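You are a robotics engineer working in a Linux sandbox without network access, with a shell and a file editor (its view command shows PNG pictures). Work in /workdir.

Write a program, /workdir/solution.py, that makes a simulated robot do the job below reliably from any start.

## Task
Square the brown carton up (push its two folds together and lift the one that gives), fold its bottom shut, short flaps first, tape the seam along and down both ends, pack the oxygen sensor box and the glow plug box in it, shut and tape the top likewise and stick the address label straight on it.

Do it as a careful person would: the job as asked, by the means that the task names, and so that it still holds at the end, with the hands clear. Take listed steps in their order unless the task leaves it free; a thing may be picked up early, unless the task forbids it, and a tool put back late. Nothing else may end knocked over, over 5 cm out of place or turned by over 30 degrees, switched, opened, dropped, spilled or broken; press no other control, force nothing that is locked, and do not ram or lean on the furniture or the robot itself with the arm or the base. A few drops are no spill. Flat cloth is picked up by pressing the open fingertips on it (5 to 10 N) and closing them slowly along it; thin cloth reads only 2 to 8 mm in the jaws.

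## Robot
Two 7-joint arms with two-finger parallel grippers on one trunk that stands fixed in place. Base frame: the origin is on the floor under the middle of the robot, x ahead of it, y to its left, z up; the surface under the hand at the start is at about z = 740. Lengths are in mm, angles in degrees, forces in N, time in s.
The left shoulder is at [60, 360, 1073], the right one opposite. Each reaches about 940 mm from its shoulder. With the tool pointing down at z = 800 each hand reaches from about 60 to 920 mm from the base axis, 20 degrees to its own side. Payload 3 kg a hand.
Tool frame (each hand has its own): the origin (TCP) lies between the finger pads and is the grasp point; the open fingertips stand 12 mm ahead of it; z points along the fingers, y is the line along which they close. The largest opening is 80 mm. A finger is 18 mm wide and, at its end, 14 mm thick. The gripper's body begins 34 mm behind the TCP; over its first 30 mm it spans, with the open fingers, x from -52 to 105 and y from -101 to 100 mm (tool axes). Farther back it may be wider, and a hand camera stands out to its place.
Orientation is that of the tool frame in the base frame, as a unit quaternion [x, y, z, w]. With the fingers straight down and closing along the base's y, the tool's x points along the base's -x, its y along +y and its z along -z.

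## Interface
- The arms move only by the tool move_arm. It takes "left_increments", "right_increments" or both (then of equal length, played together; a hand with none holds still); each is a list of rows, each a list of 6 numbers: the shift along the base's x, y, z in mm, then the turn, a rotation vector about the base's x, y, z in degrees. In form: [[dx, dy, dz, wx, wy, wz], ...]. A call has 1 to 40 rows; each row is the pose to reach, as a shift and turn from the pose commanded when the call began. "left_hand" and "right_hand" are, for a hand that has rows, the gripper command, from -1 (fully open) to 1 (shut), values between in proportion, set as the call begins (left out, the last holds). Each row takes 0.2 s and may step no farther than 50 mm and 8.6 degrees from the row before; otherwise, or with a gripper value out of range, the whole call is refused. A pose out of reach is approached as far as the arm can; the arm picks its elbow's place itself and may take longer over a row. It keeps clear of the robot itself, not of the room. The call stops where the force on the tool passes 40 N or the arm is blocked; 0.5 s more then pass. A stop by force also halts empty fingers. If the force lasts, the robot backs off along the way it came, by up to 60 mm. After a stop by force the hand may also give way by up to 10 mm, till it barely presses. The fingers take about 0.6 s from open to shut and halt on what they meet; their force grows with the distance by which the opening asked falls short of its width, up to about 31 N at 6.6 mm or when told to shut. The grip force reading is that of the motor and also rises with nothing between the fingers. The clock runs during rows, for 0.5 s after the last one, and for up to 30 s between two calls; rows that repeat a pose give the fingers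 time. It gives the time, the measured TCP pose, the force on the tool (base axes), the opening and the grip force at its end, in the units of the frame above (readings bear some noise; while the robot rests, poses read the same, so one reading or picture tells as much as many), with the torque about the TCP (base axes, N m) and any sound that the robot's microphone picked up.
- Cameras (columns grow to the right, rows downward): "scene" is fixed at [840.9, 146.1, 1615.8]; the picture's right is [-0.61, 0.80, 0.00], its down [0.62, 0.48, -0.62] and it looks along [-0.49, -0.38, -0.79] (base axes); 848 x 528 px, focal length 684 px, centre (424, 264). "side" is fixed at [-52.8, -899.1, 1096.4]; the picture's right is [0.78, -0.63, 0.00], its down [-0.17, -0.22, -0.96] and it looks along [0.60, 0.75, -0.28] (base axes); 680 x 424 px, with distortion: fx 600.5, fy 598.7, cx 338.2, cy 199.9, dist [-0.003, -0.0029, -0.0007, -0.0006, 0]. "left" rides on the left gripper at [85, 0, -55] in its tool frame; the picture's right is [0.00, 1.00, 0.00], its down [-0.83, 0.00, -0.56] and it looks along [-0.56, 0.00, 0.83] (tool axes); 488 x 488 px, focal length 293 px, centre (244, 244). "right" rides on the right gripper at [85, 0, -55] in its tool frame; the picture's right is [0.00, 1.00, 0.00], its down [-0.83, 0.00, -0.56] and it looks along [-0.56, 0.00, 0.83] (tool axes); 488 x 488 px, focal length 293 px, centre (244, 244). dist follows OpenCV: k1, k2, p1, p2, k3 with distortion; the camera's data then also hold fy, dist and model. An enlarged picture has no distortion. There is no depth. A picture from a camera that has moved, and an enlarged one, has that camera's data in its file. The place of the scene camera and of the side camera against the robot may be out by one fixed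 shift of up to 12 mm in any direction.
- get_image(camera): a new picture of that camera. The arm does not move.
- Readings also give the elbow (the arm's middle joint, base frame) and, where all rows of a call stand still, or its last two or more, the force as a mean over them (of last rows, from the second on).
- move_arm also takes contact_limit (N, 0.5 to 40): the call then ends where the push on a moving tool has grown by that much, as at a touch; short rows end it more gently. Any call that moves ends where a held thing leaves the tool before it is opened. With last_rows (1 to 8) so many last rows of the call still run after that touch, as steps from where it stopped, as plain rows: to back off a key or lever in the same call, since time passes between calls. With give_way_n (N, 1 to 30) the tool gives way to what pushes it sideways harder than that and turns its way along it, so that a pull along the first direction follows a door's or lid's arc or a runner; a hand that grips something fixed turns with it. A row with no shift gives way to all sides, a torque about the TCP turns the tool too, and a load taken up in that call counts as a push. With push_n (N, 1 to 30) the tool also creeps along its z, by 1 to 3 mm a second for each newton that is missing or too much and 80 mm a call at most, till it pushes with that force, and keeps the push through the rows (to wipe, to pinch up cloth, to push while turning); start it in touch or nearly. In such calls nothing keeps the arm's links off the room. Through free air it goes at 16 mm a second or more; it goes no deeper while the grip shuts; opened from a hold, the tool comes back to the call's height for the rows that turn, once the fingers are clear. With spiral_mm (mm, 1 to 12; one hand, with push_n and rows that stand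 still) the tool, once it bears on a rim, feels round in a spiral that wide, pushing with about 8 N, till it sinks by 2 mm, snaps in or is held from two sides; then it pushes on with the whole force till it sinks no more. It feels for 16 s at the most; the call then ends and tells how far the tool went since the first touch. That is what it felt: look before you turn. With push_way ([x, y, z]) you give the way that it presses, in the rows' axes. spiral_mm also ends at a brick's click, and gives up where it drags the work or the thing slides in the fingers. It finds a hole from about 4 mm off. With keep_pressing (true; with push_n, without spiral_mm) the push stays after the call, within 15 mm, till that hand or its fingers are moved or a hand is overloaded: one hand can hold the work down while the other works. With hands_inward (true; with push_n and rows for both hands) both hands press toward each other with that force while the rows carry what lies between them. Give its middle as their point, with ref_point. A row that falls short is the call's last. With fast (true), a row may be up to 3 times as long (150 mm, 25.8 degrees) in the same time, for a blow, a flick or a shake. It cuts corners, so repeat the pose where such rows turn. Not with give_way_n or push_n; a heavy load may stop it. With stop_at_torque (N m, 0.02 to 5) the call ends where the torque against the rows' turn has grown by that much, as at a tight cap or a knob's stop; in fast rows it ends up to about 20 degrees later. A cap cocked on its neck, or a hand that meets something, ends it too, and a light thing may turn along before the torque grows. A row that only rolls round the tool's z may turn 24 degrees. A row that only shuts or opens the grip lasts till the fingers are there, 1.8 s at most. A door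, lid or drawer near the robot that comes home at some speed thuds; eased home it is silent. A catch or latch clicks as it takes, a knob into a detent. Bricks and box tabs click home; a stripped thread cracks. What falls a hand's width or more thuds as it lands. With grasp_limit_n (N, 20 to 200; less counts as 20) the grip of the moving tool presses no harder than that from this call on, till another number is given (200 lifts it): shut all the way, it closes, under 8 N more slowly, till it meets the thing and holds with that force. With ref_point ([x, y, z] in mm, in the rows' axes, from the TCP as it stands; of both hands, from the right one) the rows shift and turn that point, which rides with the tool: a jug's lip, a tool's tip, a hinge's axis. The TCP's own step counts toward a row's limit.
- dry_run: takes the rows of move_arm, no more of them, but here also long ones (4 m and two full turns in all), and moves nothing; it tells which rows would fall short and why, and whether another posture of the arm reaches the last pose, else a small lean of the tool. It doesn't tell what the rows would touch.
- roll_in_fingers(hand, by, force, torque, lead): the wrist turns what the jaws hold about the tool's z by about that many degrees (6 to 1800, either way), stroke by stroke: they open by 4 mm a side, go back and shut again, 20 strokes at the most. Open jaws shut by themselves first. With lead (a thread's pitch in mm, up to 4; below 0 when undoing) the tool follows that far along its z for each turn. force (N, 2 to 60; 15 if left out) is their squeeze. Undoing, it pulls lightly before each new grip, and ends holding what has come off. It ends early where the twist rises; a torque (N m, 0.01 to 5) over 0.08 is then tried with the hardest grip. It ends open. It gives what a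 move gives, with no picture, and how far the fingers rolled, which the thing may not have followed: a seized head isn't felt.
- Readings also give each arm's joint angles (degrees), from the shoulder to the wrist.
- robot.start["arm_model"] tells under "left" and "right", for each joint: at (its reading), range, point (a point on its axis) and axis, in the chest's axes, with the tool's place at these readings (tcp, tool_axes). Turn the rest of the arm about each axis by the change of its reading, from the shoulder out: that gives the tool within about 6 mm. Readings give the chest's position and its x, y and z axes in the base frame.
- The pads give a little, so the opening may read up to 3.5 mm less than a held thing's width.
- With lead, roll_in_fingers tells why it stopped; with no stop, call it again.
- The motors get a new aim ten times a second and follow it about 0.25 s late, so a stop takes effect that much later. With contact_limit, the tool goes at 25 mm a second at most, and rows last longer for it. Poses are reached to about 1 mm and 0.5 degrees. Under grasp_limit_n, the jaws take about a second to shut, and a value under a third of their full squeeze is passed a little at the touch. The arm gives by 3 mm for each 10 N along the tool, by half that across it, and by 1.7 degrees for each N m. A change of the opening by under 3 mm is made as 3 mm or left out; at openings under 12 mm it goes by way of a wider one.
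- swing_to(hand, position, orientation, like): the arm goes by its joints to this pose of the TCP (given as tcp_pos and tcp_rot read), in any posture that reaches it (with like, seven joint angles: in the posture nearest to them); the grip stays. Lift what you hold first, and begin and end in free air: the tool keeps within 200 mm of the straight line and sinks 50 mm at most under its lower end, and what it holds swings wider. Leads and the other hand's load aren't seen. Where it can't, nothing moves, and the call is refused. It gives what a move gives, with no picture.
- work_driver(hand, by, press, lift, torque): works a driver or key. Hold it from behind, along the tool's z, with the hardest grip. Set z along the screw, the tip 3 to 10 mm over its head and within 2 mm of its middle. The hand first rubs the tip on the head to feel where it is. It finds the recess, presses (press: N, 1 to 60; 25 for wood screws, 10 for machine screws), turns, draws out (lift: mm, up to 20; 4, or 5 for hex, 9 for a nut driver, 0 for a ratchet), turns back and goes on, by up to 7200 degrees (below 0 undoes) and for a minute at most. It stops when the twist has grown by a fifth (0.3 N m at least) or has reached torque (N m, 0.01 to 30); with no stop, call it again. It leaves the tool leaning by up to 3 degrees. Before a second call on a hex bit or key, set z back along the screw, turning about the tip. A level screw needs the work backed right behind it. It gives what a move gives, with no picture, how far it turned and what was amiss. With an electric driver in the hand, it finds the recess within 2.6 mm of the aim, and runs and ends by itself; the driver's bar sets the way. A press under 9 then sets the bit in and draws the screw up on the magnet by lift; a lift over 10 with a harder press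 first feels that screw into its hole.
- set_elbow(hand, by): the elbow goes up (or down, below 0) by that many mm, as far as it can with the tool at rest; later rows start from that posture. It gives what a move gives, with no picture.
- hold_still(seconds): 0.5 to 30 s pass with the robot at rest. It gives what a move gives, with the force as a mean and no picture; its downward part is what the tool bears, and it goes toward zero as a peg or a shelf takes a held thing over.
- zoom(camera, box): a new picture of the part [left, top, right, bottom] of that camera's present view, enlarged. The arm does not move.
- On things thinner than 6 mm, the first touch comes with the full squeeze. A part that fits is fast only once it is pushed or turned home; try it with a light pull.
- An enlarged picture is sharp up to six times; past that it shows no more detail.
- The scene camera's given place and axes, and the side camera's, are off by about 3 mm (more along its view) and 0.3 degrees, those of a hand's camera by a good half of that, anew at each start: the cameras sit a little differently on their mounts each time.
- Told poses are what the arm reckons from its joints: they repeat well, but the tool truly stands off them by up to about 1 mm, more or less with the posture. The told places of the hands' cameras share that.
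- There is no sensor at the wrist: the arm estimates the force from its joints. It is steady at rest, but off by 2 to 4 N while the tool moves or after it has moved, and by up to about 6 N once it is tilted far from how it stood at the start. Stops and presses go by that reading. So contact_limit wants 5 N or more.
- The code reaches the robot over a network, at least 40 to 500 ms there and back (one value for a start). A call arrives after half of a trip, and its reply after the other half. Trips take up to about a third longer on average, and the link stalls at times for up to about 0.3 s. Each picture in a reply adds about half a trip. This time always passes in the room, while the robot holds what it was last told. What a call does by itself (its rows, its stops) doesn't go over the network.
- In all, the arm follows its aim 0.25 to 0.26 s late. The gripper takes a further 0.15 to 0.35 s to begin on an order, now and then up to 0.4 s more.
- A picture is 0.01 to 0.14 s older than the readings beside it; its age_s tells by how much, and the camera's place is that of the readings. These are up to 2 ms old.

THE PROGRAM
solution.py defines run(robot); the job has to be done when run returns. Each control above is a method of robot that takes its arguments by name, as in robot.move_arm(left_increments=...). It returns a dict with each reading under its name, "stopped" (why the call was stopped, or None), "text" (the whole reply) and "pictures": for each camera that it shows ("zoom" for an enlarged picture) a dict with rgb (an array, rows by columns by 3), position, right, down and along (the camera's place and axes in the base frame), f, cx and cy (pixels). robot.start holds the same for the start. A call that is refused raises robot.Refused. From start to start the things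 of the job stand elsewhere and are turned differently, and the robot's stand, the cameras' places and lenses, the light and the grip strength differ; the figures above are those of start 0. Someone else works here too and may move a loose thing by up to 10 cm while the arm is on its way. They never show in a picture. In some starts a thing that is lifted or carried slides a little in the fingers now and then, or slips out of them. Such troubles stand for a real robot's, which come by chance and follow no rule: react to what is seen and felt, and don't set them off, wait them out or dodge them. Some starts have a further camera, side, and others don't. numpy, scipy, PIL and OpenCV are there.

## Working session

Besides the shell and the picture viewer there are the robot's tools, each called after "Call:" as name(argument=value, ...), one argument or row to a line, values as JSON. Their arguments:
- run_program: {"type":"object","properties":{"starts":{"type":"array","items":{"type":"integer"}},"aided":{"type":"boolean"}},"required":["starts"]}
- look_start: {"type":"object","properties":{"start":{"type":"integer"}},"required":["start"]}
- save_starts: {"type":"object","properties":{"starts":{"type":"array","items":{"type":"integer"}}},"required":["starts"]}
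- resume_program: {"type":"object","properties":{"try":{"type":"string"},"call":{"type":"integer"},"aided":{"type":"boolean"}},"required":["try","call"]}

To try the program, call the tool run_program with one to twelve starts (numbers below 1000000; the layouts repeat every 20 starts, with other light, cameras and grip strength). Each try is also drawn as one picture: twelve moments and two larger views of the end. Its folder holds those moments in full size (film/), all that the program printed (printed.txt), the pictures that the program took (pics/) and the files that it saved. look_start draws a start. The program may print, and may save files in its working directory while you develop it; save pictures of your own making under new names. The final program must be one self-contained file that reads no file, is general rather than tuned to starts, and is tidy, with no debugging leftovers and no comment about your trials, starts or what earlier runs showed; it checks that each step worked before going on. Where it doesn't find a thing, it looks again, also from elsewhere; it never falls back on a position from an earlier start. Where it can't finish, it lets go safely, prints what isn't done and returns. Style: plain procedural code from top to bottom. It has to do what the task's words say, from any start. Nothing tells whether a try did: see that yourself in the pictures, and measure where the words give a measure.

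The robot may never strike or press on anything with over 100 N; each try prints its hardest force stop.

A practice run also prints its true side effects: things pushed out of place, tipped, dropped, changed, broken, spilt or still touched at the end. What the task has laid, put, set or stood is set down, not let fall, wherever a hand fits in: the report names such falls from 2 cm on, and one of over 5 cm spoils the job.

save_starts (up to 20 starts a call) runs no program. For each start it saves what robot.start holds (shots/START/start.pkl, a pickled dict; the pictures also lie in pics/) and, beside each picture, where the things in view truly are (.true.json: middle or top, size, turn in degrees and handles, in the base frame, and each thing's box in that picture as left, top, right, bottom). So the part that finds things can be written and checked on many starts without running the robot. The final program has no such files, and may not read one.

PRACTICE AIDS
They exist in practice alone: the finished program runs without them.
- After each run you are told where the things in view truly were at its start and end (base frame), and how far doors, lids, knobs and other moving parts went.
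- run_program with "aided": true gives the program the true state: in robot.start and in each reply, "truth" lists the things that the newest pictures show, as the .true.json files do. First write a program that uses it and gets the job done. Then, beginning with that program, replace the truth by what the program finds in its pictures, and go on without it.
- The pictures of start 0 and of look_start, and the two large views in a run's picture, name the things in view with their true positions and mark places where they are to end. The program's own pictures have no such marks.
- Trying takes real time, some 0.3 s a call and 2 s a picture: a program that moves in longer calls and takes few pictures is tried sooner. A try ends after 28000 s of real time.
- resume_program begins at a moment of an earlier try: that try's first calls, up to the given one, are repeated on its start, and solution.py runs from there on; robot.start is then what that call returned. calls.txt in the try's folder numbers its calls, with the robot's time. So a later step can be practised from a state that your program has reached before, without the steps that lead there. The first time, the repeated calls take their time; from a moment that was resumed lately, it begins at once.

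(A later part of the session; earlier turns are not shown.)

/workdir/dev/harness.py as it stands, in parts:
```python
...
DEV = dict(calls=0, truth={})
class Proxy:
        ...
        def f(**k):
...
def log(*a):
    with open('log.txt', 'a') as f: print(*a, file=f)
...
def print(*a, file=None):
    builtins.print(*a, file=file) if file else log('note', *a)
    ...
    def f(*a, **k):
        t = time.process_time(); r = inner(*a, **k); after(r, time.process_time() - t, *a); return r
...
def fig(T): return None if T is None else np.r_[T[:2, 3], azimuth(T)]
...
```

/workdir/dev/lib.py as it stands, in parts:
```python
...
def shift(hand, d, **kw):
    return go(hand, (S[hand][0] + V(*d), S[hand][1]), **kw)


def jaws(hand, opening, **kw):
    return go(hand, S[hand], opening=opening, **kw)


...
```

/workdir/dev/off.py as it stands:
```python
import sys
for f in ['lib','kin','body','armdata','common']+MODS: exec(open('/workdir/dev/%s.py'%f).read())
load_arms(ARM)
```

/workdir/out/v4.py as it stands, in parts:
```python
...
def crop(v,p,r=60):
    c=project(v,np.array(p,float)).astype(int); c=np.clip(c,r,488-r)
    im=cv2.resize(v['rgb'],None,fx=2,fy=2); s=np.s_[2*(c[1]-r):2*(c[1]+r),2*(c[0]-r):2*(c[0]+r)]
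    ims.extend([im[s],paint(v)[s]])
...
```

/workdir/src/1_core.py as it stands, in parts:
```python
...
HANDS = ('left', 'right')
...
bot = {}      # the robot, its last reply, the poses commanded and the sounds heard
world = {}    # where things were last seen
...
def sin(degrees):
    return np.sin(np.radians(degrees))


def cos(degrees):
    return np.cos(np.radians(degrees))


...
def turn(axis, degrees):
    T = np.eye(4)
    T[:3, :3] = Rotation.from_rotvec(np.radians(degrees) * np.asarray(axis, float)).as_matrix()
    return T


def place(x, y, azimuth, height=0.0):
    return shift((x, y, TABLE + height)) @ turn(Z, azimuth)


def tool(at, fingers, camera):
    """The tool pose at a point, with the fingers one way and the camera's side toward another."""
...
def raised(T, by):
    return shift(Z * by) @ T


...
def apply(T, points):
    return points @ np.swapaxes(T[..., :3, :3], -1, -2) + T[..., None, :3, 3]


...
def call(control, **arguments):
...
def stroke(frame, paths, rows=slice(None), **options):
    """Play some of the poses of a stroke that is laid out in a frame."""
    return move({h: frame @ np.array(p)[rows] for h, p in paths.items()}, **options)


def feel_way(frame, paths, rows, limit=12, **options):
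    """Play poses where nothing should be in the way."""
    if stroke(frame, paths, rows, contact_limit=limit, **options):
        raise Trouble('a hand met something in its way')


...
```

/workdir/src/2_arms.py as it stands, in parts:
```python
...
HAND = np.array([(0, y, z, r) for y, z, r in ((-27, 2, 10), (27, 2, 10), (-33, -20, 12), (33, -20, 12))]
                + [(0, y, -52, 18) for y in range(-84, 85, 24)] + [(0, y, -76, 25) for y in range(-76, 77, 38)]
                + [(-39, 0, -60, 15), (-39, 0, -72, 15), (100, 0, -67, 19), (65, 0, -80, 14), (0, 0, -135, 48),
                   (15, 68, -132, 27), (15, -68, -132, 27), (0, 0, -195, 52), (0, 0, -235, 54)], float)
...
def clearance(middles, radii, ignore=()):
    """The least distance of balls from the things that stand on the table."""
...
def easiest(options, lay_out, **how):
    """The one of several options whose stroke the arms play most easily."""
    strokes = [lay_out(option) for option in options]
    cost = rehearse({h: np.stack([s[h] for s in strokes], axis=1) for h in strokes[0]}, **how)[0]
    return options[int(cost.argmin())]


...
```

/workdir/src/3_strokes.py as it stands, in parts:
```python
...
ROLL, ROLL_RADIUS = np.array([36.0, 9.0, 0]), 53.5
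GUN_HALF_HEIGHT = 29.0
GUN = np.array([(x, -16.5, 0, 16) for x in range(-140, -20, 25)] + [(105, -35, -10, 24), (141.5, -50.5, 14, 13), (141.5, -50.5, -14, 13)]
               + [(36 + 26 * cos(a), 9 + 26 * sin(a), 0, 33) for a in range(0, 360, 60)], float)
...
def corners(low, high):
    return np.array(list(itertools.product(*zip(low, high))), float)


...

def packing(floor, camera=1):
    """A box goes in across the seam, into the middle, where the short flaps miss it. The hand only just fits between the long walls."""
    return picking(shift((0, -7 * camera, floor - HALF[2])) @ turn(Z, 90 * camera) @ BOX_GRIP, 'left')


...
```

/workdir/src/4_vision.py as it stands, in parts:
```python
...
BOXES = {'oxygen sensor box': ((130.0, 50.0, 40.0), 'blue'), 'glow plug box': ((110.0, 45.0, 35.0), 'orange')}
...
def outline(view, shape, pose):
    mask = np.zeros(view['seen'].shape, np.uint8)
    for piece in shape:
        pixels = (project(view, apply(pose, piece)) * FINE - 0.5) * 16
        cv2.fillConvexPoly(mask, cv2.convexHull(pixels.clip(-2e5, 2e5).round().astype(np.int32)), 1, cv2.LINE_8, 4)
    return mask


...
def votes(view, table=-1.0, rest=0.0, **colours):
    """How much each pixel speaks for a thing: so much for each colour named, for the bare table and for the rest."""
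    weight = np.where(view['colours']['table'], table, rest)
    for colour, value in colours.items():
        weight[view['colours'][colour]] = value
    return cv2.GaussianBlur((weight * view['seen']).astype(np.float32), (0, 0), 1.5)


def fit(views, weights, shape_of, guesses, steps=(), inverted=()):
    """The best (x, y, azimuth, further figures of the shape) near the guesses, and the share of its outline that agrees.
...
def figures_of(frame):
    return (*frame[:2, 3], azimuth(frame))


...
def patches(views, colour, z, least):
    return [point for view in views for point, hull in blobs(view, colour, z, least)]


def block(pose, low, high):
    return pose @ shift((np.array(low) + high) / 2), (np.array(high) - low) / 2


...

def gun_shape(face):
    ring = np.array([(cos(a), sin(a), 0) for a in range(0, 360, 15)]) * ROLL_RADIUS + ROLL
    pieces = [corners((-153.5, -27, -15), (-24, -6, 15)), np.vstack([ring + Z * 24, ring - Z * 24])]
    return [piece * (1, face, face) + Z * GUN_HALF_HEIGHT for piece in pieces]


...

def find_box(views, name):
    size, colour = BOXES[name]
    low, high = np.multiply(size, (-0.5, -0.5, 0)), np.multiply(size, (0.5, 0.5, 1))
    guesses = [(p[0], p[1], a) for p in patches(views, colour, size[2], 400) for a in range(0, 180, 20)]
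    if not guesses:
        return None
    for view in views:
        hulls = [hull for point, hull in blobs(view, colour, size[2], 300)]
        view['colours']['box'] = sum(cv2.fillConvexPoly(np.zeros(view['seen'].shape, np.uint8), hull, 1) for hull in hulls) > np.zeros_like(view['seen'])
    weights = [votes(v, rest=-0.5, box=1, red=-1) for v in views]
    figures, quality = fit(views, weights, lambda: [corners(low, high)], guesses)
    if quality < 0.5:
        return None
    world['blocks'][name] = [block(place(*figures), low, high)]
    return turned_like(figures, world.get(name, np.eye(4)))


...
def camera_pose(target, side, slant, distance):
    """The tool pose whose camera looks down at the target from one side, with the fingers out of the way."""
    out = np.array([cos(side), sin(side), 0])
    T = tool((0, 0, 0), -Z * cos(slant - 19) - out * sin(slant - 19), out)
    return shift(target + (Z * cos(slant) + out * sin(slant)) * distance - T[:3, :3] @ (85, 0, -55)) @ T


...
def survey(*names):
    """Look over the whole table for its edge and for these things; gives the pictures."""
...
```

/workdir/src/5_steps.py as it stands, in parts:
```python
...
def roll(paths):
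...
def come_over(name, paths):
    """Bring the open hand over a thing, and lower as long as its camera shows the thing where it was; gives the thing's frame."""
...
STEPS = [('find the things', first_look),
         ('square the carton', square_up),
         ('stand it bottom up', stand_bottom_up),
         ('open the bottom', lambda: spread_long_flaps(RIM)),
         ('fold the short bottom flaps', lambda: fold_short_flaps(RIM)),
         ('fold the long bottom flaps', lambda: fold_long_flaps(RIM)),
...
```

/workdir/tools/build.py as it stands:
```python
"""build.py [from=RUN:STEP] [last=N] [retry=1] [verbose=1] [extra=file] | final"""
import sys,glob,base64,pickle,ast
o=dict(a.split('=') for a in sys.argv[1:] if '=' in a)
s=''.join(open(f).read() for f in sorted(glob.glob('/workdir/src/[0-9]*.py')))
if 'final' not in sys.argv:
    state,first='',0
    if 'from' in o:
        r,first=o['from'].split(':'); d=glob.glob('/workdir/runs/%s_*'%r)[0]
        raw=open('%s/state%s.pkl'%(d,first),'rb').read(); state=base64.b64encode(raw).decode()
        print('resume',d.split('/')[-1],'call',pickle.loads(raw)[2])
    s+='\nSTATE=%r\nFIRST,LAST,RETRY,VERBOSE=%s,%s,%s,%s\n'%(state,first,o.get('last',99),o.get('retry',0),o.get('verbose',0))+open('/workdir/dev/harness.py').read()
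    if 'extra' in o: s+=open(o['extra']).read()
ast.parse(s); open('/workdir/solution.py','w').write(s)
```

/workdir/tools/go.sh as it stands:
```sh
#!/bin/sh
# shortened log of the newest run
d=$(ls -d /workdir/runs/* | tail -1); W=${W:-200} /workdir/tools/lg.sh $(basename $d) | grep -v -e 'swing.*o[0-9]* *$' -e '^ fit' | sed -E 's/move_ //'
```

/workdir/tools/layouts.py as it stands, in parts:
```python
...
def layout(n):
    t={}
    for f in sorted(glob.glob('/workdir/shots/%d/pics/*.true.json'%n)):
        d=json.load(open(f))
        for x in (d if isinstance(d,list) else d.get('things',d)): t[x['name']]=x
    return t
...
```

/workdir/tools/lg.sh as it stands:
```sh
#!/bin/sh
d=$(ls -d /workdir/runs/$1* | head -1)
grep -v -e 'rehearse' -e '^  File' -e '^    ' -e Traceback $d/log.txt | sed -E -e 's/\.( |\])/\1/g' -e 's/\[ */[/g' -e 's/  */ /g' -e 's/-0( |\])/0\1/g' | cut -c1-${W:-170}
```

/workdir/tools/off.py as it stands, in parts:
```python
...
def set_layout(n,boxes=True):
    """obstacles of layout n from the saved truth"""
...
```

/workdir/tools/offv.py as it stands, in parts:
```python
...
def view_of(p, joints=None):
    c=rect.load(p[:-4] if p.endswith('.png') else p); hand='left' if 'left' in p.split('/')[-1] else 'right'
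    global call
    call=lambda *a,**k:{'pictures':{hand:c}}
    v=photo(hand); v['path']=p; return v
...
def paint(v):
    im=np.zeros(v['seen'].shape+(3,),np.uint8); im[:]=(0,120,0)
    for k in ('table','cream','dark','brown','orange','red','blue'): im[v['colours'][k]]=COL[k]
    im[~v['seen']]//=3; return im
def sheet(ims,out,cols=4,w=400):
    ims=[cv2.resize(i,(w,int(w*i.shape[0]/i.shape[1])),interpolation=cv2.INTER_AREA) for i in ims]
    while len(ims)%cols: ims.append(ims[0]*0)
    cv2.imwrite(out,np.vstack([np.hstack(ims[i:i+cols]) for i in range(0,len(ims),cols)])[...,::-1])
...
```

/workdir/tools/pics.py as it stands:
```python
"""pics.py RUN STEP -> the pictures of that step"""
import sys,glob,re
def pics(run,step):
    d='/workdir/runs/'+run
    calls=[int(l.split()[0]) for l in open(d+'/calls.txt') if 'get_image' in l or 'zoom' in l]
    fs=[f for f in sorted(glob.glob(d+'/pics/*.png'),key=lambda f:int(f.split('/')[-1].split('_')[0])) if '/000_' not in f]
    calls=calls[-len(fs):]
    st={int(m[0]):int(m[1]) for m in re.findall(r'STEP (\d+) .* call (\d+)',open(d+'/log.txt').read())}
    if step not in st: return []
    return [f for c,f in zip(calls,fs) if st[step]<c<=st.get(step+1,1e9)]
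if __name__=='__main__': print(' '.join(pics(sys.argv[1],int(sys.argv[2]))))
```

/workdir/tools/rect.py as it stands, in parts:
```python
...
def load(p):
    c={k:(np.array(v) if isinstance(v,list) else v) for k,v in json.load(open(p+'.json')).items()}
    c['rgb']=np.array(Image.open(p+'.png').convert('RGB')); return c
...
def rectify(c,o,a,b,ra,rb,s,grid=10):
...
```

```bash
cd /workdir && cat out/o27.py tools/layouts.py; cat > out/o48.py <<'E'
import sys; sys.argv=['x']
exec(open('/workdir/tools/off.py').read())
for n in range(20):
    set_layout(n); sys.path.insert(0,'/workdir/tools'); from layouts import layout
    t=layout(n); row=[]
    for name in BOXES:
        pose=place(*t[name]['centre'][:2],t[name]['yaw'])
        def room(a,off,roll):
            T=pose@turn(Z,a)@shift((off,0,31+abs(roll)/4))@turn(X,roll)@tool((0,0,0),-Z,X)
            return clearance(apply(T,HAND[:,:3]),HAND[:,3],(name,))
        row.append((int(max(room(a,-22,0) for a in (0,180))),int(max(room(a,o,0) for a in (0,180) for o in (-22,-12,-38))),int(max(room(a,-22,r) for a in (0,180) for r in (0,12,-12)))))
        world['blocks'].pop(name)
    print(n,row)
E
python3 out/o48.py
```

```text
exec(open('/workdir/tools/off.py').read())
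xs,ys=(440,480,520,560,600),(-340,-300,-260,-220,-180)
azs=(-90,-82,-75,-68,-60,-52,-45)
def T(name,paths,H,**k): table(name+' H%d'%H,lambda C:rehearse(at([place(*c,H) for c in C],paths),**k)[0],xs,ys,azs)
def tp(l0,l1,xh,cam,lt=-10):
    A=(-100,0,0,180); B=(xh,0,0,cam); away=(-400,170,80,135)
    rows=[((-100,110,0,180),(165,70,l0)),(A,(150,-55,l0)),(A,(134,-55,l0)),(A,(134,10,l0)),(A,(110,10,lt)),(A,(30,10,lt)),((-100,40,0,180),(30,10,lt)),(away,(30,10,lt)),(away,(-120,10,lt)),
      ((-400,230,80,cam),(-134,10,l1)),((-200,210,70,cam),(-134,10,l1)),((xh,150,0,cam),(-134,10,l1)),(B,(-134,10,l1)),(B,(-134,-55,l1)),(B,(-130,-55,40)),((xh,130,0,cam),(-160,-40,45))]
    p=paired([(holding(*h),gun_at(*k)) for h,k in rows]); return {'right':p['right'],'left':p['left']}
def lay(n,boxes=False):
    set_layout(n,boxes); world['blocks']['trunk']=[block(np.eye(4),(-400,-130,0),(-60,130,1700))]
if __name__=='__main__':
  lay(0)
  for H in (RIM,HALF[2]):
    p=tp(-40,55,0,90)
    T('right only',{'right':p['right']},H,loads={'right':GUN_LOAD},seeds=30)
    T('both',p,H,loads={'right':GUN_LOAD},seeds=30)
import json,glob,numpy as np,cv2
def layout(n):
    t={}
    for f in sorted(glob.glob('/workdir/shots/%d/pics/*.true.json'%n)):
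        d=json.load(open(f))
        for x in (d if isinstance(d,list) else d.get('things',d)): t[x['name']]=x
    return t
if __name__=='__main__':
    ims=[]
    for n in range(20):
        t=layout(n); im=np.full((400,480,3),255,np.uint8); s=0.33
        P=lambda x,y:(int(200-y*s),int(390-x*s))
        def rect(c,a,b,yaw,col):
            u=np.array([np.cos(np.radians(yaw)),np.sin(np.radians(yaw))]); v=np.array([-u[1],u[0]])
            pts=[P(*(np.array(c[:2])+u*i*a/2+v*j*b/2)) for i,j in((1,1),(1,-1),(-1,-1),(-1,1))]
            cv2.polylines(im,[np.array(pts)],True,col,2)
        for x in range(0,1200,100): cv2.line(im,P(x,700),P(x,-900),(230,230,230))
        for y in range(-900,700,100): cv2.line(im,P(0,y),P(1200,y),(230,230,230) if y else (150,150,150))
        for y in (360,-360): cv2.circle(im,P(60,y),int(80*s),(0,0,0),1)
        row=[n]
        for k,col in (('oxygen sensor box',(255,0,0)),('glow plug box',(0,128,255)),('label feeder',(50,50,50)),('red tape gun',(0,0,255)),('leaflet',(0,160,0))):
            if k in t: rect(t[k]['centre'],t[k]['size'][0],t[k]['size'][1],t[k]['yaw'],col); row.append((k[:3],[int(v) for v in t[k]['centre'][:2]],int(t[k]['yaw'])))
        c=t.get('brown carton')
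        if c:
            y=np.radians(c['yaw']); m=np.array(c['centre'][:2])+85*np.array([np.cos(y),np.sin(y)]); rect(m,410,272,c['yaw'],(30,90,150)); row.append(('car',[int(v) for v in m],int(c['yaw'])))
        print(*row)
        cv2.putText(im,str(n),(5,20),0,0.7,(0,0,0),2); cv2.rectangle(im,(0,0),(479,399),(0,0,0)); ims.append(im)
    cv2.imwrite('/workdir/out/layouts.png',np.vstack([np.hstack(ims[i:i+4]) for i in range(0,20,4)]))
0 [(11, 22, 28), (70, 83, 81)]
1 [(45, 58, 57), (55, 61, 71)]
2 [(43, 49, 58), (99, 109, 101)]
3 [(54, 56, 60), (60, 68, 75)]
4 [(41, 41, 50), (63, 71, 78)]
5 [(9, 16, 11), (49, 59, 57)]
6 [(30, 30, 46), (24, 28, 37)]
7 [(38, 41, 60), (13, 18, 23)]
8 [(62, 71, 70), (2, 14, 12)]
9 [(89, 90, 91), (76, 89, 87)]
10 [(65, 65, 71), (111, 121, 118)]
11 [(34, 39, 40), (90, 100, 93)]
12 [(60, 63, 82), (49, 54, 64)]
13 [(68, 75, 78), (-10, -3, 9)]
14 [(41, 51, 43), (110, 119, 119)]
15 [(30, 34, 44), (112, 115, 127)]
16 [(4, 10, 5), (60, 69, 73)]
17 [(66, 81, 68), (57, 60, 67)]
18 [(33, 34, 55), (78, 87, 85)]
19 [(60, 66, 76), (59, 68, 61)]
```

```bash
cd /workdir && cat tools/rect.py; grep -h -e 'left the tool' runs/*/log.txt | cut -c1-120 | wc -l; grep -l 'left the tool' runs/*/log.txt runs/*/printed.txt; for s in 1 2 6 7 8 9 10 11; do W=200 tools/lg.sh 097_start$s | grep -E 'bf=172|tf=172' | head -2 | sed -E 's/move_ L\[[^]]*\] //; s/R\[[^]]*\]//; s/\| .*//' ; done;  W=200 tools/lg.sh 097_start8 | grep -A2 '#169 '
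```

```text
import json, numpy as np, cv2
from PIL import Image
def load(p):
    c={k:(np.array(v) if isinstance(v,list) else v) for k,v in json.load(open(p+'.json')).items()}
    c['rgb']=np.array(Image.open(p+'.png').convert('RGB')); return c
def proj(c,P):
    d=np.asarray(P,float)-c['position']; z=d@c['along']
    return np.stack([c['cx']+c['f']*(d@c['right'])/z, c['cy']+c.get('fy',c['f'])*(d@c['down'])/z],-1)
def back(c,uv,z):
    d=c['along']+c['right']*(uv[0]-c['cx'])/c['f']+c['down']*(uv[1]-c['cy'])/c.get('fy',c['f'])
    return c['position']+d*(z-c['position'][2])/d[2]
def rectify(c,o,a,b,ra,rb,s,grid=10):
    A,B=np.meshgrid(np.arange(ra[0],ra[1],1/s),np.arange(rb[1],rb[0],-1/s))
    P=np.asarray(o,float)+A[...,None]*a+B[...,None]*b
    uv=proj(c,P).astype(np.float32)-0.5
    im=cv2.remap(c['rgb'],uv[...,0],uv[...,1],cv2.INTER_CUBIC)
    if grid:
        ov=im.copy()
        for x in range(int(np.ceil(ra[0]/grid))*grid,int(ra[1]),grid):
            cv2.line(ov,(int((x-ra[0])*s),0),(int((x-ra[0])*s),9999),(0,255,255) if x%(5*grid) else (0,255,0),1)
            if x%(2*grid)==0: cv2.putText(im,str(x),(int((x-ra[0])*s)+2,12),0,0.4,(255,255,0)); cv2.putText(ov,str(x),(int((x-ra[0])*s)+2,12),0,0.4,(255,255,0))
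        for y in range(int(np.ceil(rb[0]/grid))*grid,int(rb[1]),grid):
            cv2.line(ov,(0,int((rb[1]-y)*s)),(9999,int((rb[1]-y)*s)),(0,255,255) if y%(5*grid) else (0,255,0),1)
            if y%(2*grid)==0: cv2.putText(im,str(y),(2,int((rb[1]-y)*s)-2),0,0.4,(255,255,0)); cv2.putText(ov,str(y),(2,int((rb[1]-y)*s)-2),0,0.4,(255,255,0))
        im=cv2.addWeighted(im,0.7,ov,0.3,0)
    return im
17
runs/069_start5/log.txt
runs/077_start5/log.txt
runs/084_start0/log.txt
runs/097_start10/log.txt
runs/097_start11/log.txt
runs/097_start6/log.txt
runs/097_start9/log.txt
runs/033_start4/printed.txt
runs/069_start5/printed.txt
runs/077_start5/printed.txt
runs/084_start0/printed.txt
 #100 F[-3 -5 2] o80  F[2 6 1] o80.0 
 #296 F[-2 -4 1] o80  F[5 5 2] o80.0 
 #100 F[-1 -6 1] o80  F[0 5 2] o80.1 
 #297 F[-3 -4 3] o80  F[2 5 -1] o80.1 
 #104 F[0 -6 1] o80  F[-1 7 2] o79.9 
 #302 F[-3 -3 0] o80  F[3 7 1] o79.9 
 #100 F[-2 -7 1] o80  F[2 5 -1] o80.0 
 #305 F[-4 -4 1] o80  F[4 4 0] o80.0 
 #100 F[0 -6 1] o80  F[-1 8 3] o80.1 
 #331 F[-2 -4 0] o80  F[5 7 2] o80.1 
 #103 F[-4 -5 3] o80  F[2 6 2] o80.0 
 #100 F[-1 -8 0] o80  F[1 8 2] o79.9 
 #324 F[-6 -4 1] o80  F[3 4 2] o79.9 
 #100 F[1 -5 0] o80  F[0 7 1] o80.0 
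 #298 F[-3 -4 1] o80  F[6 3 2] o80.0 
 #169 move_ L[461 -24 941] F[0 2 14] o14 R[272 -255 1044] F[-1 4 -5] o22.0 [-0.1 0 0.1] 
 #170 move_ L[446 -9 1051] F[-1 0 -1] o14 R[270 -258 1171] F[1 2 -3] o22.0 ['heard: snap'] [-0.3 -0.2 0 ] | [384 -39 876] -138.0 t90 ftf=2 lbf=97 rbf=97
note direct room -10
```

```bash
cd /workdir && grep -h -A3 'left the tool' runs/069_start5/log.txt runs/077_start5/log.txt runs/084_start0/log.txt | cut -c1-260 | head -14; cat > out/v20.py <<'E'
import sys; sys.path.insert(0,'/workdir/tools')
from rect import *
a=np.radians(66); u=np.array([np.cos(a),np.sin(a),0]); v=np.array([np.sin(a),-np.cos(a),0])
ims=[rectify(load('/workdir/runs/097_start9/pics/'+p),(452,-595,z),u,v,(-180,180),(-90,90),3) for p,z in (('245_right',796),('239_right',796))]
Image.fromarray(np.vstack(ims)).save('/workdir/out/t.png')
E
python3 out/v20.py
```

```text
  #163 swing L[ 471.   66. 1295.] F[-1. -1. -2.] o80 R[ 582. -594. 1054.] F[ 2. -1.  0.] o0.0 ['heard: thud', 'stopped (right hand): the held thing left the tool; the commanded pose is now the measured one'] [-0.2  0.2  0. ]  | [ 520. -231.  921.] 128.0 tNone 
FAILED Trouble('stopped (right hand): the held thing left the tool; the commanded pose is now the measured one')
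Traceback (most recent call last):
  File "solution.py", line 1354, in run
    tape_seam(RIM)
--
<run_path>.Trouble: stopped (right hand): the held thing left the tool; the commanded pose is now the measured one

--
  #168 swing L[ 471.   62. 1277.] F[-1. -4.  0.] o80 R[ 507. -625. 1032.] F[0. 0. 1.] o0.0 ['stopped (right hand): the held thing left the tool; the commanded pose is now the measured one'] [-0.2  0.1 -0. ]  
FAILED 7 tape the bottom Trouble('stopped (right hand): the held thing left the tool; the commanded pose is now the measured one')
Traceback (most recent call last):
  File "solution.py", line 1340, in run
    (attempt(step) if RETRY else step())
```

View /workdir/out/t.png

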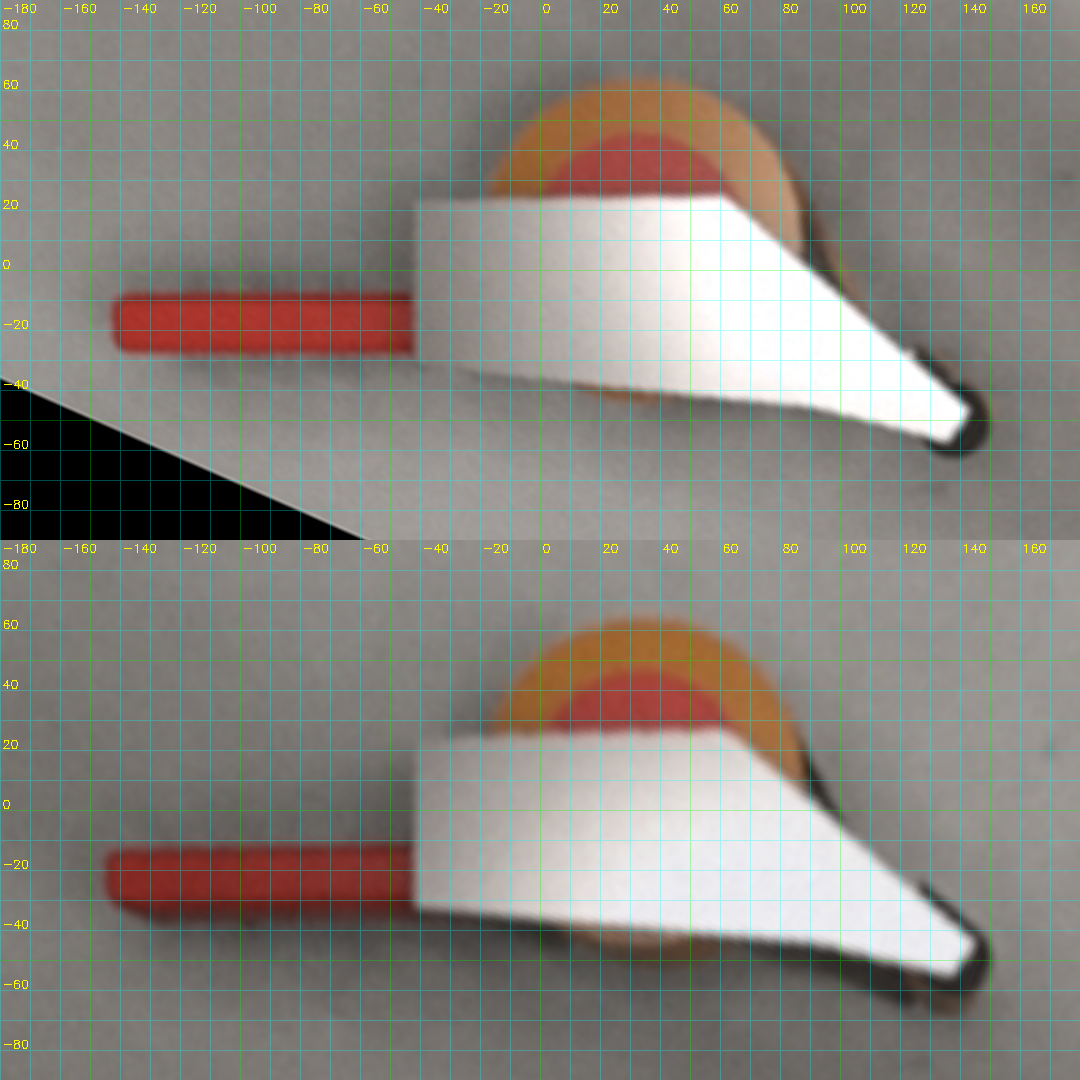

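```bash
cd /workdir && ls runs/069_start5 runs/077_start5 runs/084_start0 runs/038* | head -60; python3 - <<'E'
from PIL import Image
import glob
fs=[glob.glob('/workdir/runs/%s*/film.png'%r) for r in ('033_start4','038','069_start5','077_start5','084_start0')]
ims=[Image.open(f[0]).convert('RGB') for f in fs if f]
print([i.size for i in ims])
W=Image.new('RGB',(1280,200*len(ims)//1*1))
W=Image.new('RGB',(1600,250*((len(ims)+1)//2)))
for k,i in enumerate(ims): W.paste(i.crop((0,i.height-400,1280,i.height)).resize((800,250)),(800*(k%2),250*(k//2)))
W.save('/workdir/out/t.png')
E
```

```text
runs/038_start4:
calls.txt
film.png
printed.txt
solution.py
v01_top.json
v01_top.png
v02_top.json
v02_top.png

runs/069_start5:
calls.txt
film.png
log.txt
printed.txt
solution.py

runs/077_start5:
calls.txt
film.png
log.txt
printed.txt
solution.py
state0.pkl
state1.pkl
state2.pkl
state3.pkl
state4.pkl
state5.pkl
state6.pkl
state7.pkl

runs/084_start0:
calls.txt
film.png
log.txt
printed.txt
solution.py
state4.pkl
state5.pkl
[(1280, 1000), (1280, 1000), (1280, 1000), (1280, 1000), (1280, 1000)]
```

View /workdir/out/t.png

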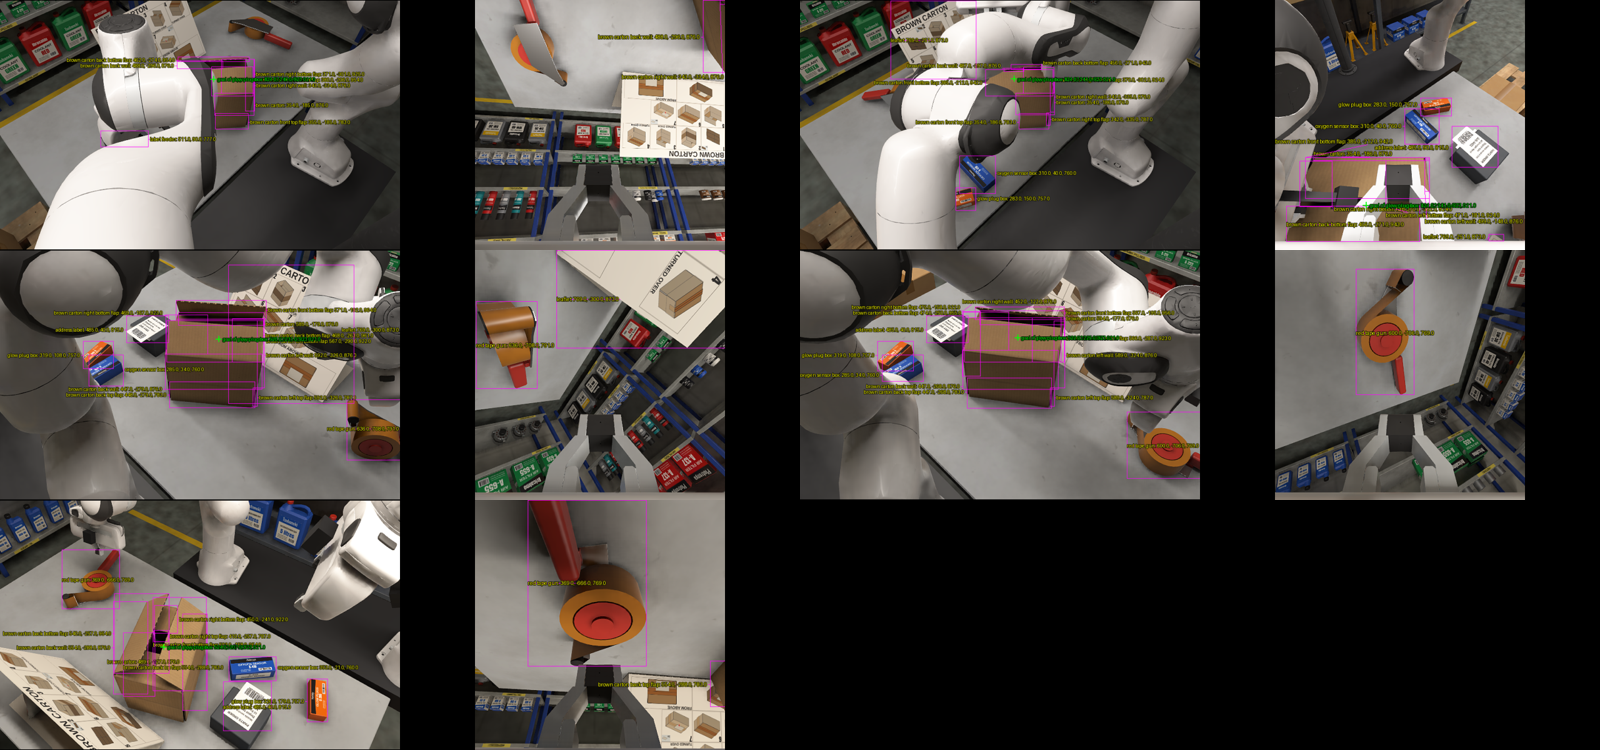

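```bash
cd /workdir && cp -r src out/src_097 && python3 - <<'E'
import re
def sub(f,a,b,n=1):
    s=open(f).read(); assert s.count(a)>=1,(f,a); open(f,'w').write(s.replace(a,b) if n==0 else s.replace(a,b,n))
def between(f,a,b,new):
    s=open(f).read(); i=s.index(a); j=s.index(b,i); open(f,'w').write(s[:i]+new+s[j:])
S,V,P='src/3_strokes.py','src/4_vision.py','src/5_steps.py'
between(V,'def gun_shape(face):','def find_box','''def gun_shape(rest):
    """Handle and roll; the steel plate, when it lies on top, hides most of the roll."""
    ring = np.array([(cos(a), sin(a), 0) for a in range(0, 360, 15)]) * ROLL_RADIUS + ROLL
    ring = ring[ring[:, 1] > 22] if rest == 'plate up' else ring
    handle = corners((-153.5, -27, -15), (-41 if rest == 'plate up' else -24, -6, 15))
    return [apply(GUN_RESTS[rest], piece) for piece in (handle, np.vstack([ring + Z * 24, ring - Z * 24]))]


def find_gun(views):
    """The tape gun's frame on the table; notes which way it rests."""
    weights = [votes(v, brown=0.3, orange=0.3, red=1) for v in views]
    spots, fits = patches(views, 'red', 45, 700), []
    for rest in GUN_RESTS if spots else ():
        shape = gun_shape(rest)
        guesses = [(*(p - turn(Z, a)[:3, :3] @ piece.mean(axis=0))[:2], a) for p in spots for a in range(0, 360, 15) for piece in shape]
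        figures, quality = fit(views, weights, lambda: shape, guesses)
        pose = place(*figures)
        agreement = sum(w[outline(v, shape, pose) > 0].sum() for v, w in zip(views, weights))
        fits += [(agreement, rest, pose)] if quality > 0.4 else []
    if not fits:
        return None
    _, world['gun rest'], pose = max(fits, key=lambda f: f[0])
    parts = ((-154, -27, -29), (-18, -6, 16)), ((-18, -45, -29), (90, 63, 29)), ((90, -63, -29), (154, -10, 29))
    world['blocks']['tape gun'] = [block(pose @ GUN_RESTS[world['gun rest']], *part) for part in parts]
    return pose


''')
sub(S,'GUN_HALF_HEIGHT = 29.0\n','''GUN_RESTS = {'plate down': shift(Z * 29), 'plate up': shift(Z * 28) @ turn(X, 180),
             'on its roll': shift(Z * 50) @ turn(Y, -21) @ turn(X, -90), 'on its back': shift(Z * 45) @ turn(Y, 7) @ turn(X, 90)}
''')
sub(S,'def packing(floor','''def on_handle_end(x, y, z, lean):
    return shift((x, y, z)) @ turn(Y, lean) @ tool((0, 0, 0), -Z, -X)


def hanging(y=16.5):
    """Lifted by the end of its handle in a light grip, the gun swivels between the pads until it hangs."""
    return {'right': [on_handle_end(x, y, z, -17) for x, z in ((-135, 260), (-135, 100), (-135, 28), (-115, 130), (-55, 230), (20, 330))]}


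def laying():
    """The hanging gun is swung past the plumb line, stood on its nose and laid down on its other side."""
    arc = [on_handle_end(-145 + 280 * cos(a), 16.5, 29 + 280 * sin(a), min(45, a)) for a in (55, 40, 25, 12, 3, 0)]
    rows = [on_handle_end(-20, 16.5, 330, lean) for lean in (-17, 45)] + arc + [raised(arc[-1], 200)]
    return {'right': [turn(Z, 180) @ T for T in rows]}


def packing(floor''')
E
cat > dev/x_flip.py <<'E'
def flip(y):
    paths=hanging(y); frame=come_over('tape gun',paths)
    feel_way(frame,paths,slice(2,3)); jaws(['right'],0,grasp_limit_n=20); jaws(['right'],0)
    world['blocks'].pop('tape gun'); bot['right','busy']=True
    for i in range(3,6): stroke(frame,paths,slice(i,i+1),speed=60); peek()
    paths=laying()
    goal=easiest([world['home']@turn(Z,a) for a in (0,180)],lambda f:{'right':f@paths['right']})
    take_up(goal,paths); peek()
    for i in range(1,8): stroke(goal,paths,slice(i,i+1),speed=50); peek()
    jaws(['right'],80,grasp_limit_n=200); bot['right','busy']=False
    stroke(goal,paths,slice(8,None),speed=100); log('goal',fig(goal))
    survey('tape gun'); log('rest',world['gun rest'])
def peek():
    call('get_image',camera='left'); t=DEV['truth'].get('red tape gun',{}); log('   gun',t.get('centre'),t.get('yaw'),t.get('tilt'),'red tape gun' in DEV['fresh'],bot['reply']['right_gripper_force'])
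def experiment():
    world['home']=world['tape gun']
    flip(-16.5); flip(16.5)
_take_up=take_up
def take_up(frame,paths,**k):
    _take_up(frame,paths,**k)
    if list(paths)==['right'] and not bot['right','busy'] and abs(bot['left'][1,3]-100)>1:
        _take_up(np.eye(4),{'left':[camera_pose(world['home'][:3,3]+Z*150,100,65,750)]}); bot['left','busy']=False
STEPS[1:]=[('flip',experiment)]
E
python3 tools/build.py verbose=4 extra=dev/x_flip.py
```

```text
(no output)
```

Call:
run_program(
  starts=[1],
  aided=true,
)

```text
start 1: the program ran to its end; ended at 80 s after 46 calls; force stops 0; side effects: none; picture: runs/098_start1/film.png
truly, at the start (base frame, mm): brown carton middle [440.0, -226.0, 742.0], turned -86.0 degrees; oxygen sensor box middle [401.0, 19.0, 760.0], turned 117.0 degrees; brown carton inside top [395.0, -229.0, 828.0], turned -86.0 degrees; glow plug box middle [454.0, 201.0, 757.0], turned 45.0 degrees; address label middle [590.0, 38.0, 815.0], turned -65.0 degrees; label feeder middle [613.0, 49.0, 777.0], turned -65.0 degrees; brown carton left wall middle [437.0, -191.0, 749.0], turned to 2.0 degrees (shut 90.0, open 0.0); brown carton left top flap middle [527.0, -185.0, 749.0], turned to 0.0 degrees (shut 90.0, open 0.0); brown carton front top flap middle [533.0, -220.0, 742.0], turned to 0.0 degrees (shut 90.0, open 0.0); brown carton back wall middle [450.0, -396.0, 752.0], turned to 178.0 degrees (shut 90.0, open 0.0); brown carton left bottom flap middle [348.0, -197.0, 749.0], turned to 0.0 degrees (shut 90.0, open 0.0); brown carton back top flap middle [544.0, -390.0, 752.0], turned to 0.0 degrees (shut 90.0, open 0.0); brown carton front bottom flap middle [346.0, -232.0, 742.0], turned to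 0.0 degrees (shut 90.0, open 0.0); brown carton back bottom flap middle [357.0, -402.0, 752.0], turned to 0.0 degrees (shut 90.0, open 0.0); brown carton right wall middle [452.0, -431.0, 745.0], turned to 2.0 degrees (shut 90.0, open 0.0); brown carton right top flap middle [542.0, -425.0, 745.0], turned to -0.0 degrees (shut 90.0, open 0.0)
truly, at the end (base frame, mm): brown carton middle [440.0, -226.0, 742.0], turned -86.0 degrees; oxygen sensor box middle [401.0, 19.0, 760.0], turned 117.0 degrees; brown carton inside top [395.0, -229.0, 828.0], turned -86.0 degrees; glow plug box middle [454.0, 201.0, 757.0], turned 45.0 degrees; address label middle [590.0, 38.0, 815.0], turned -65.0 degrees; brown carton right top flap middle [542.0, -425.0, 745.0], turned to -0.0 degrees (shut 90.0, open 0.0); brown carton back top flap middle [544.0, -390.0, 752.0], turned to 0.0 degrees (shut 90.0, open 0.0); red tape gun middle [535.0, -639.0, 769.0], turned -9.0 degrees; brown carton right wall middle [452.0, -431.0, 745.0], turned to 2.0 degrees (shut 90.0, open 0.0); brown carton back wall middle [450.0, -396.0, 752.0], turned to 178.0 degrees (shut 90.0, open 0.0); brown carton right bottom flap middle [363.0, -436.0, 745.0], turned to -0.0 degrees (shut 90.0, open 0.0); brown carton back bottom flap middle [357.0, -402.0, 752.0], turned to 0.0 degrees (shut 90.0, open 0.0); brown carton front top flap middle [533.0, -220.0, 742.0], turned to 0.0 degrees (shut 90.0, open 0.0); brown carton left top flap middle [527.0, -185.0, 749.0], turned to 0.0 degrees (shut 90.0, open 0.0); leaflet middle [861.0, -196.0, 873.0], turned -77.0 degrees; brown carton left wall middle [437.0, -191.0, 749.0], turned to 2.0 degrees (shut 90.0, open 0.0)
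truly, parts that move: brown carton left wall turns from 90 (shut) to 0 (open) degrees: 2 at the start, 2 to 2 on the way, 2 at the end; brown carton left top flap turns from 90 (shut) to 0 (open) degrees: 0 at the start, 0 to 0 on the way, 0 at the end; brown carton front top flap turns from 90 (shut) to 0 (open) degrees: 0 at the start, 0 to 0 on the way, 0 at the end; brown carton back wall turns from 90 (shut) to 0 (open) degrees: 178 at the start, 178 to 178 on the way, 178 at the end; brown carton left bottom flap turns from 90 (shut) to 0 (open) degrees: 0 at the start, 0 to 0 on the way, 0 at the end; brown carton back top flap turns from 90 (shut) to 0 (open) degrees: 0 at the start, 0 to 0 on the way, 0 at the end; brown carton front bottom flap turns from 90 (shut) to 0 (open) degrees: 0 at the start, 0 to 0 on the way, 0 at the end; brown carton back bottom flap turns from 90 (shut) to 0 (open) degrees: 0 at the start, 0 to 0 on the way, 0 at the end
FAILED 1 flip Trouble('could not get over the tape gun')
```

```bash
cd /workdir && tools/go.sh | tail -48 | cut -c1-150; ls runs/098_start1/pics | tail -14
```

```text
 gun [536.7 -638.8 -8.4] None None
 feeder [610.7 47.8 24.3] [613.0, 49.0, 777.0] -65.0
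 edge (np.int64(280), np.float64(0.0))
 tape gun [536.7 -638.8 -8.4] true None None
 feeder [610.7 47.8 24.3] true [613.0, 49.0, 777.0] -65.0
 leaflet [863.1 -196.9 12.3] true None None
 oxygen sensor box [400.7 19.1 -62.5] true [401.0, 19.0, 760.0] 117.0
 glow plug box [453.4 201.4 44.1] true [454.0, 201.0, 757.0] 45.0
STEP 1 flip call 10 t 10.3
 #11 swing L[540 19 1220] F[-1 -2 1] o80 R[401 -636 1000] F[1 1 2] o80.0 | [535 -639 769] -9.0 t0 
 #12 L[540 19 1220] F[-2 -3 2] o80 R[400 -635 1000] F[0 0 1] o80.0 
 #13 swing L[436 -67 1230] F[0 2 1] o80 R[400 -635 1000] F[0 0 1] o80.0 
 #14 L[435 -66 1230] F[-2 2 3] o80 R[400 -635 1000] F[0 0 1] o80.0 
 #15 L[435 -66 1230] F[-2 3 3] o80 R[400 -635 1000] F[-1 0 1] o80.0 
 #16 L[435 -66 1230] F[-2 2 3] o80 R[400 -635 1000] F[0 0 1] o80.0 
 gun [535.5 -638.2 -8.1] [535.0, -639.0, 769.0] -9.0
 #18 L[435 -66 1230] F[-4 2 3] o80 R[400 -635 840] F[-1 0 0] o80.0 
 gun [570.8 -597.2 -111.7] [535.0, -639.0, 769.0] -9.0
 #20 L[435 -66 1230] F[-1 2 4] o80 R[399 -635 1000] F[0 0 -1] o80.0 
 #21 swing L[436 -66 1230] F[0 1 2] o80 R[605 -466 1000] F[0 -3 0] o80.0 
 #22 L[436 -66 1230] F[-1 1 2] o80 R[605 -466 1000] F[0 -3 0] o80.0 
 #23 swing L[436 -66 1230] F[-1 1 2] o80 R[605 -466 1000] F[0 -3 0] o80.0 
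 #24 L[436 -67 1230] F[-1 0 3] o80 R[605 -466 1000] F[0 -3 0] o80.0 
 #25 L[436 -67 1230] F[-1 0 3] o80 R[605 -466 1000] F[0 -3 0] o80.0 
 #26 L[436 -67 1230] F[-1 0 3] o80 R[605 -466 1000] F[0 -3 0] o80.0 
 gun [538.8 -636.4 -7.8] [535.0, -639.0, 769.0] -9.0
 #28 L[436 -67 1230] F[-1 0 3] o80 R[605 -466 1000] F[0 -3 0] o80.0 
 #29 swing L[436 -67 1230] F[-2 2 1] o80 R[403 -635 1000] F[1 -2 0] o80.0 
 #30 L[436 -67 1230] F[-2 2 1] o80 R[403 -635 1000] F[1 -2 0] o80.0 
 #31 swing L[436 -67 1230] F[-2 2 1] o80 R[403 -634 1000] F[1 -2 0] o80.0 
 #32 L[435 -66 1230] F[-1 3 2] o80 R[403 -634 1000] F[1 -2 0] o80.0 
 #33 L[436 -66 1230] F[-1 3 2] o80 R[403 -634 1000] F[1 -2 0] o80.0 
 #34 L[435 -66 1230] F[-1 3 2] o80 R[403 -634 1000] F[1 -2 0] o80.0 
 gun [535.3 -638.4 -8.3] [535.0, -639.0, 769.0] -9.0
 #36 L[435 -66 1230] F[-3 1 1] o80 R[400 -635 840] F[-1 0 1] o80.0 
 gun [570.8 -597.5 -112.2] [535.0, -639.0, 769.0] -9.0
 #38 L[436 -66 1230] F[-2 1 2] o80 R[399 -635 1000] F[0 -1 -1] o80.0 
 #39 swing L[435 -66 1230] F[-1 1 4] o80 R[606 -466 1000] F[1 -1 -1] o80.0 
 #40 L[435 -66 1230] F[-2 1 4] o80 R[606 -466 1000] F[1 -1 0] o80.0 
 #41 swing L[436 -67 1230] F[-2 1 3] o80 R[606 -467 1000] F[1 -1 0] o80.0 
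 #42 L[435 -66 1230] F[-3 2 3] o80 R[606 -467 1000] F[1 -1 0] o80.0 
 #43 L[435 -66 1230] F[-3 2 3] o80 R[606 -467 1000] F[1 -1 0] o80.0 
 #44 L[435 -66 1230] F[-3 2 3] o80 R[606 -467 1000] F[1 -1 -1] o80.0 
 gun [539.7 -636 -7.7] [535.0, -639.0, 769.0] -9.0
 #46 L[435 -66 1230] F[-3 2 3] o80 R[606 -466 1000] F[1 -1 0] o80.0 
FAILED 1 flip Trouble('could not get over the tape gun')
<run_path>.Trouble: could not get over the tape gun

012_right.json
012_right.png
021_right.json
021_right.png
024_right.json
024_right.png
034_right.json
034_right.png
044_right.json
044_right.png
046_right.json
046_right.png
056_right.json
056_right.png
```

```bash
cd /workdir && cat > out/v21.py <<'E'
import sys; sys.argv=['x']
exec(open('/workdir/tools/offv.py').read())
from pics import pics
def setup(run):
    b,w,_=pickle.load(open('/workdir/runs/%s/state1.pkl'%run,'rb')); world.clear(); world.update(w)
    for h in HANDS: bot[h,'cast']=b[h,'cast']; bot['reply'][h+'_joint angles']=np.array([60,-20,0,60,0,80,0.])
_fit=fit
def fit(*a,**k):
    r=_fit(*a,**k); print('   ',r[0],'q%.2f'%r[1]); return r
ims=[]
def test(run,fs,forget=False):
    setup(run)
    if forget: world.pop('tape gun')
    vs=[view_of(f) for f in fs]; print(run,[f.split('/')[-1] for f in fs]); p=find_gun(vs)
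    print(' ->',None if p is None else (world['gun rest'],np.array(figures_of(p))))
    v=vs[-1]; im=paint(v)
    if p is not None:
        m=outline(v,gun_shape(world['gun rest']),p); cv2.drawContours(im,cv2.findContours(m,cv2.RETR_EXTERNAL,cv2.CHAIN_APPROX_SIMPLE)[0],-1,(0,255,255),3)
    ims.append(im)
if __name__=='__main__':
    f=pics('098_start1',1)
    for k in range(3): test('098_start1',f[k:k+1])
    f=pics('097_start9',6)
    test('097_start9',f[2:3]);test('097_start9',f[3:4]);test('097_start9',f[6:7]);test('097_start9',f[7:11])
    f=pics('097_start6',14); test('097_start6',f[7:9])
    sheet(ims,'/workdir/out/t.png',4,400)
E
python3 out/v21.py
```

```text
098_start1 ['021_right.png']
    [ 535.5 -638.2  351.9] q0.66
    [ 342.3 -611.2  172.3] q0.90
    [ 530.7 -651.7   -5.9] q0.51
    [ 529.1 -651.9   -6.1] q0.49
 -> ('plate down', array([ 535.5, -638.2,   -8.1]))
098_start1 ['024_right.png']
    [ 570.8 -597.2  248.3] q0.42
    [ 566.7 -595.   289.9] q0.23
    [ 536.8 -641.9   -2. ] q0.37
    [ 524.9 -640.2   -1.4] q0.23
 -> ('plate down', array([ 570.8, -597.2, -111.7]))
098_start1 ['034_right.png']
    [ 538.8 -636.4  352.2] q0.60
    [ 537.5 -634.     9.9] q0.64
    [ 542.3 -612.9   15.2] q0.50
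    [ 543.  -613.6    7.9] q0.44
 -> ('plate down', array([ 538.8, -636.4,   -7.8]))
097_start9 ['181_right.png']
    [ 507.3 -537.9   13.4] q0.61
    [ 492.9 -531.8   58.9] q0.50
    [ 490.  -545.9   33.1] q0.54
    [ 494.2 -545.1   33.7] q0.55
 -> ('plate down', array([ 507.3, -537.9,   13.4]))
097_start9 ['184_right.png']
    [ 505.7 -538.2   12.8] q0.69
    [ 479.  -586.1  222.4] q0.35
    [ 468.1 -552.8   28.3] q0.40
    [ 471.  -553.5   25.4] q0.44
 -> ('plate down', array([ 505.7, -538.2,   12.8]))
097_start9 ['233_right.png']
    [ 398.8 -648.1  202.2] q0.18
    [ 452.4 -657.2  240.8] q0.29
    [ 417.4 -628.2  205.4] q0.15
    [ 376.3 -630.1  198.1] q0.15
 -> None
097_start9 ['238_left.png', '239_right.png', '244_left.png', '245_right.png']
    [ 126.7 -599.6  197.8] q0.00
    [ 455.4 -597.9   63.8] q0.40
    [ 265.1 -743.2  198.6] q-0.15
    [ 467.2 -596.6   49.4] q-0.20
 -> None
097_start6 ['425_left.png', '426_right.png']
    [ 409.6 -866.5  279.6] q0.01
    [ 352.5 -620.7  106.6] q0.55
    [ 391.3 -836.1  282.8] q-0.02
    [ 388.8 -830.   281.6] q-0.03
 -> ('plate up', array([ 352.5, -620.7,  106.6]))
```

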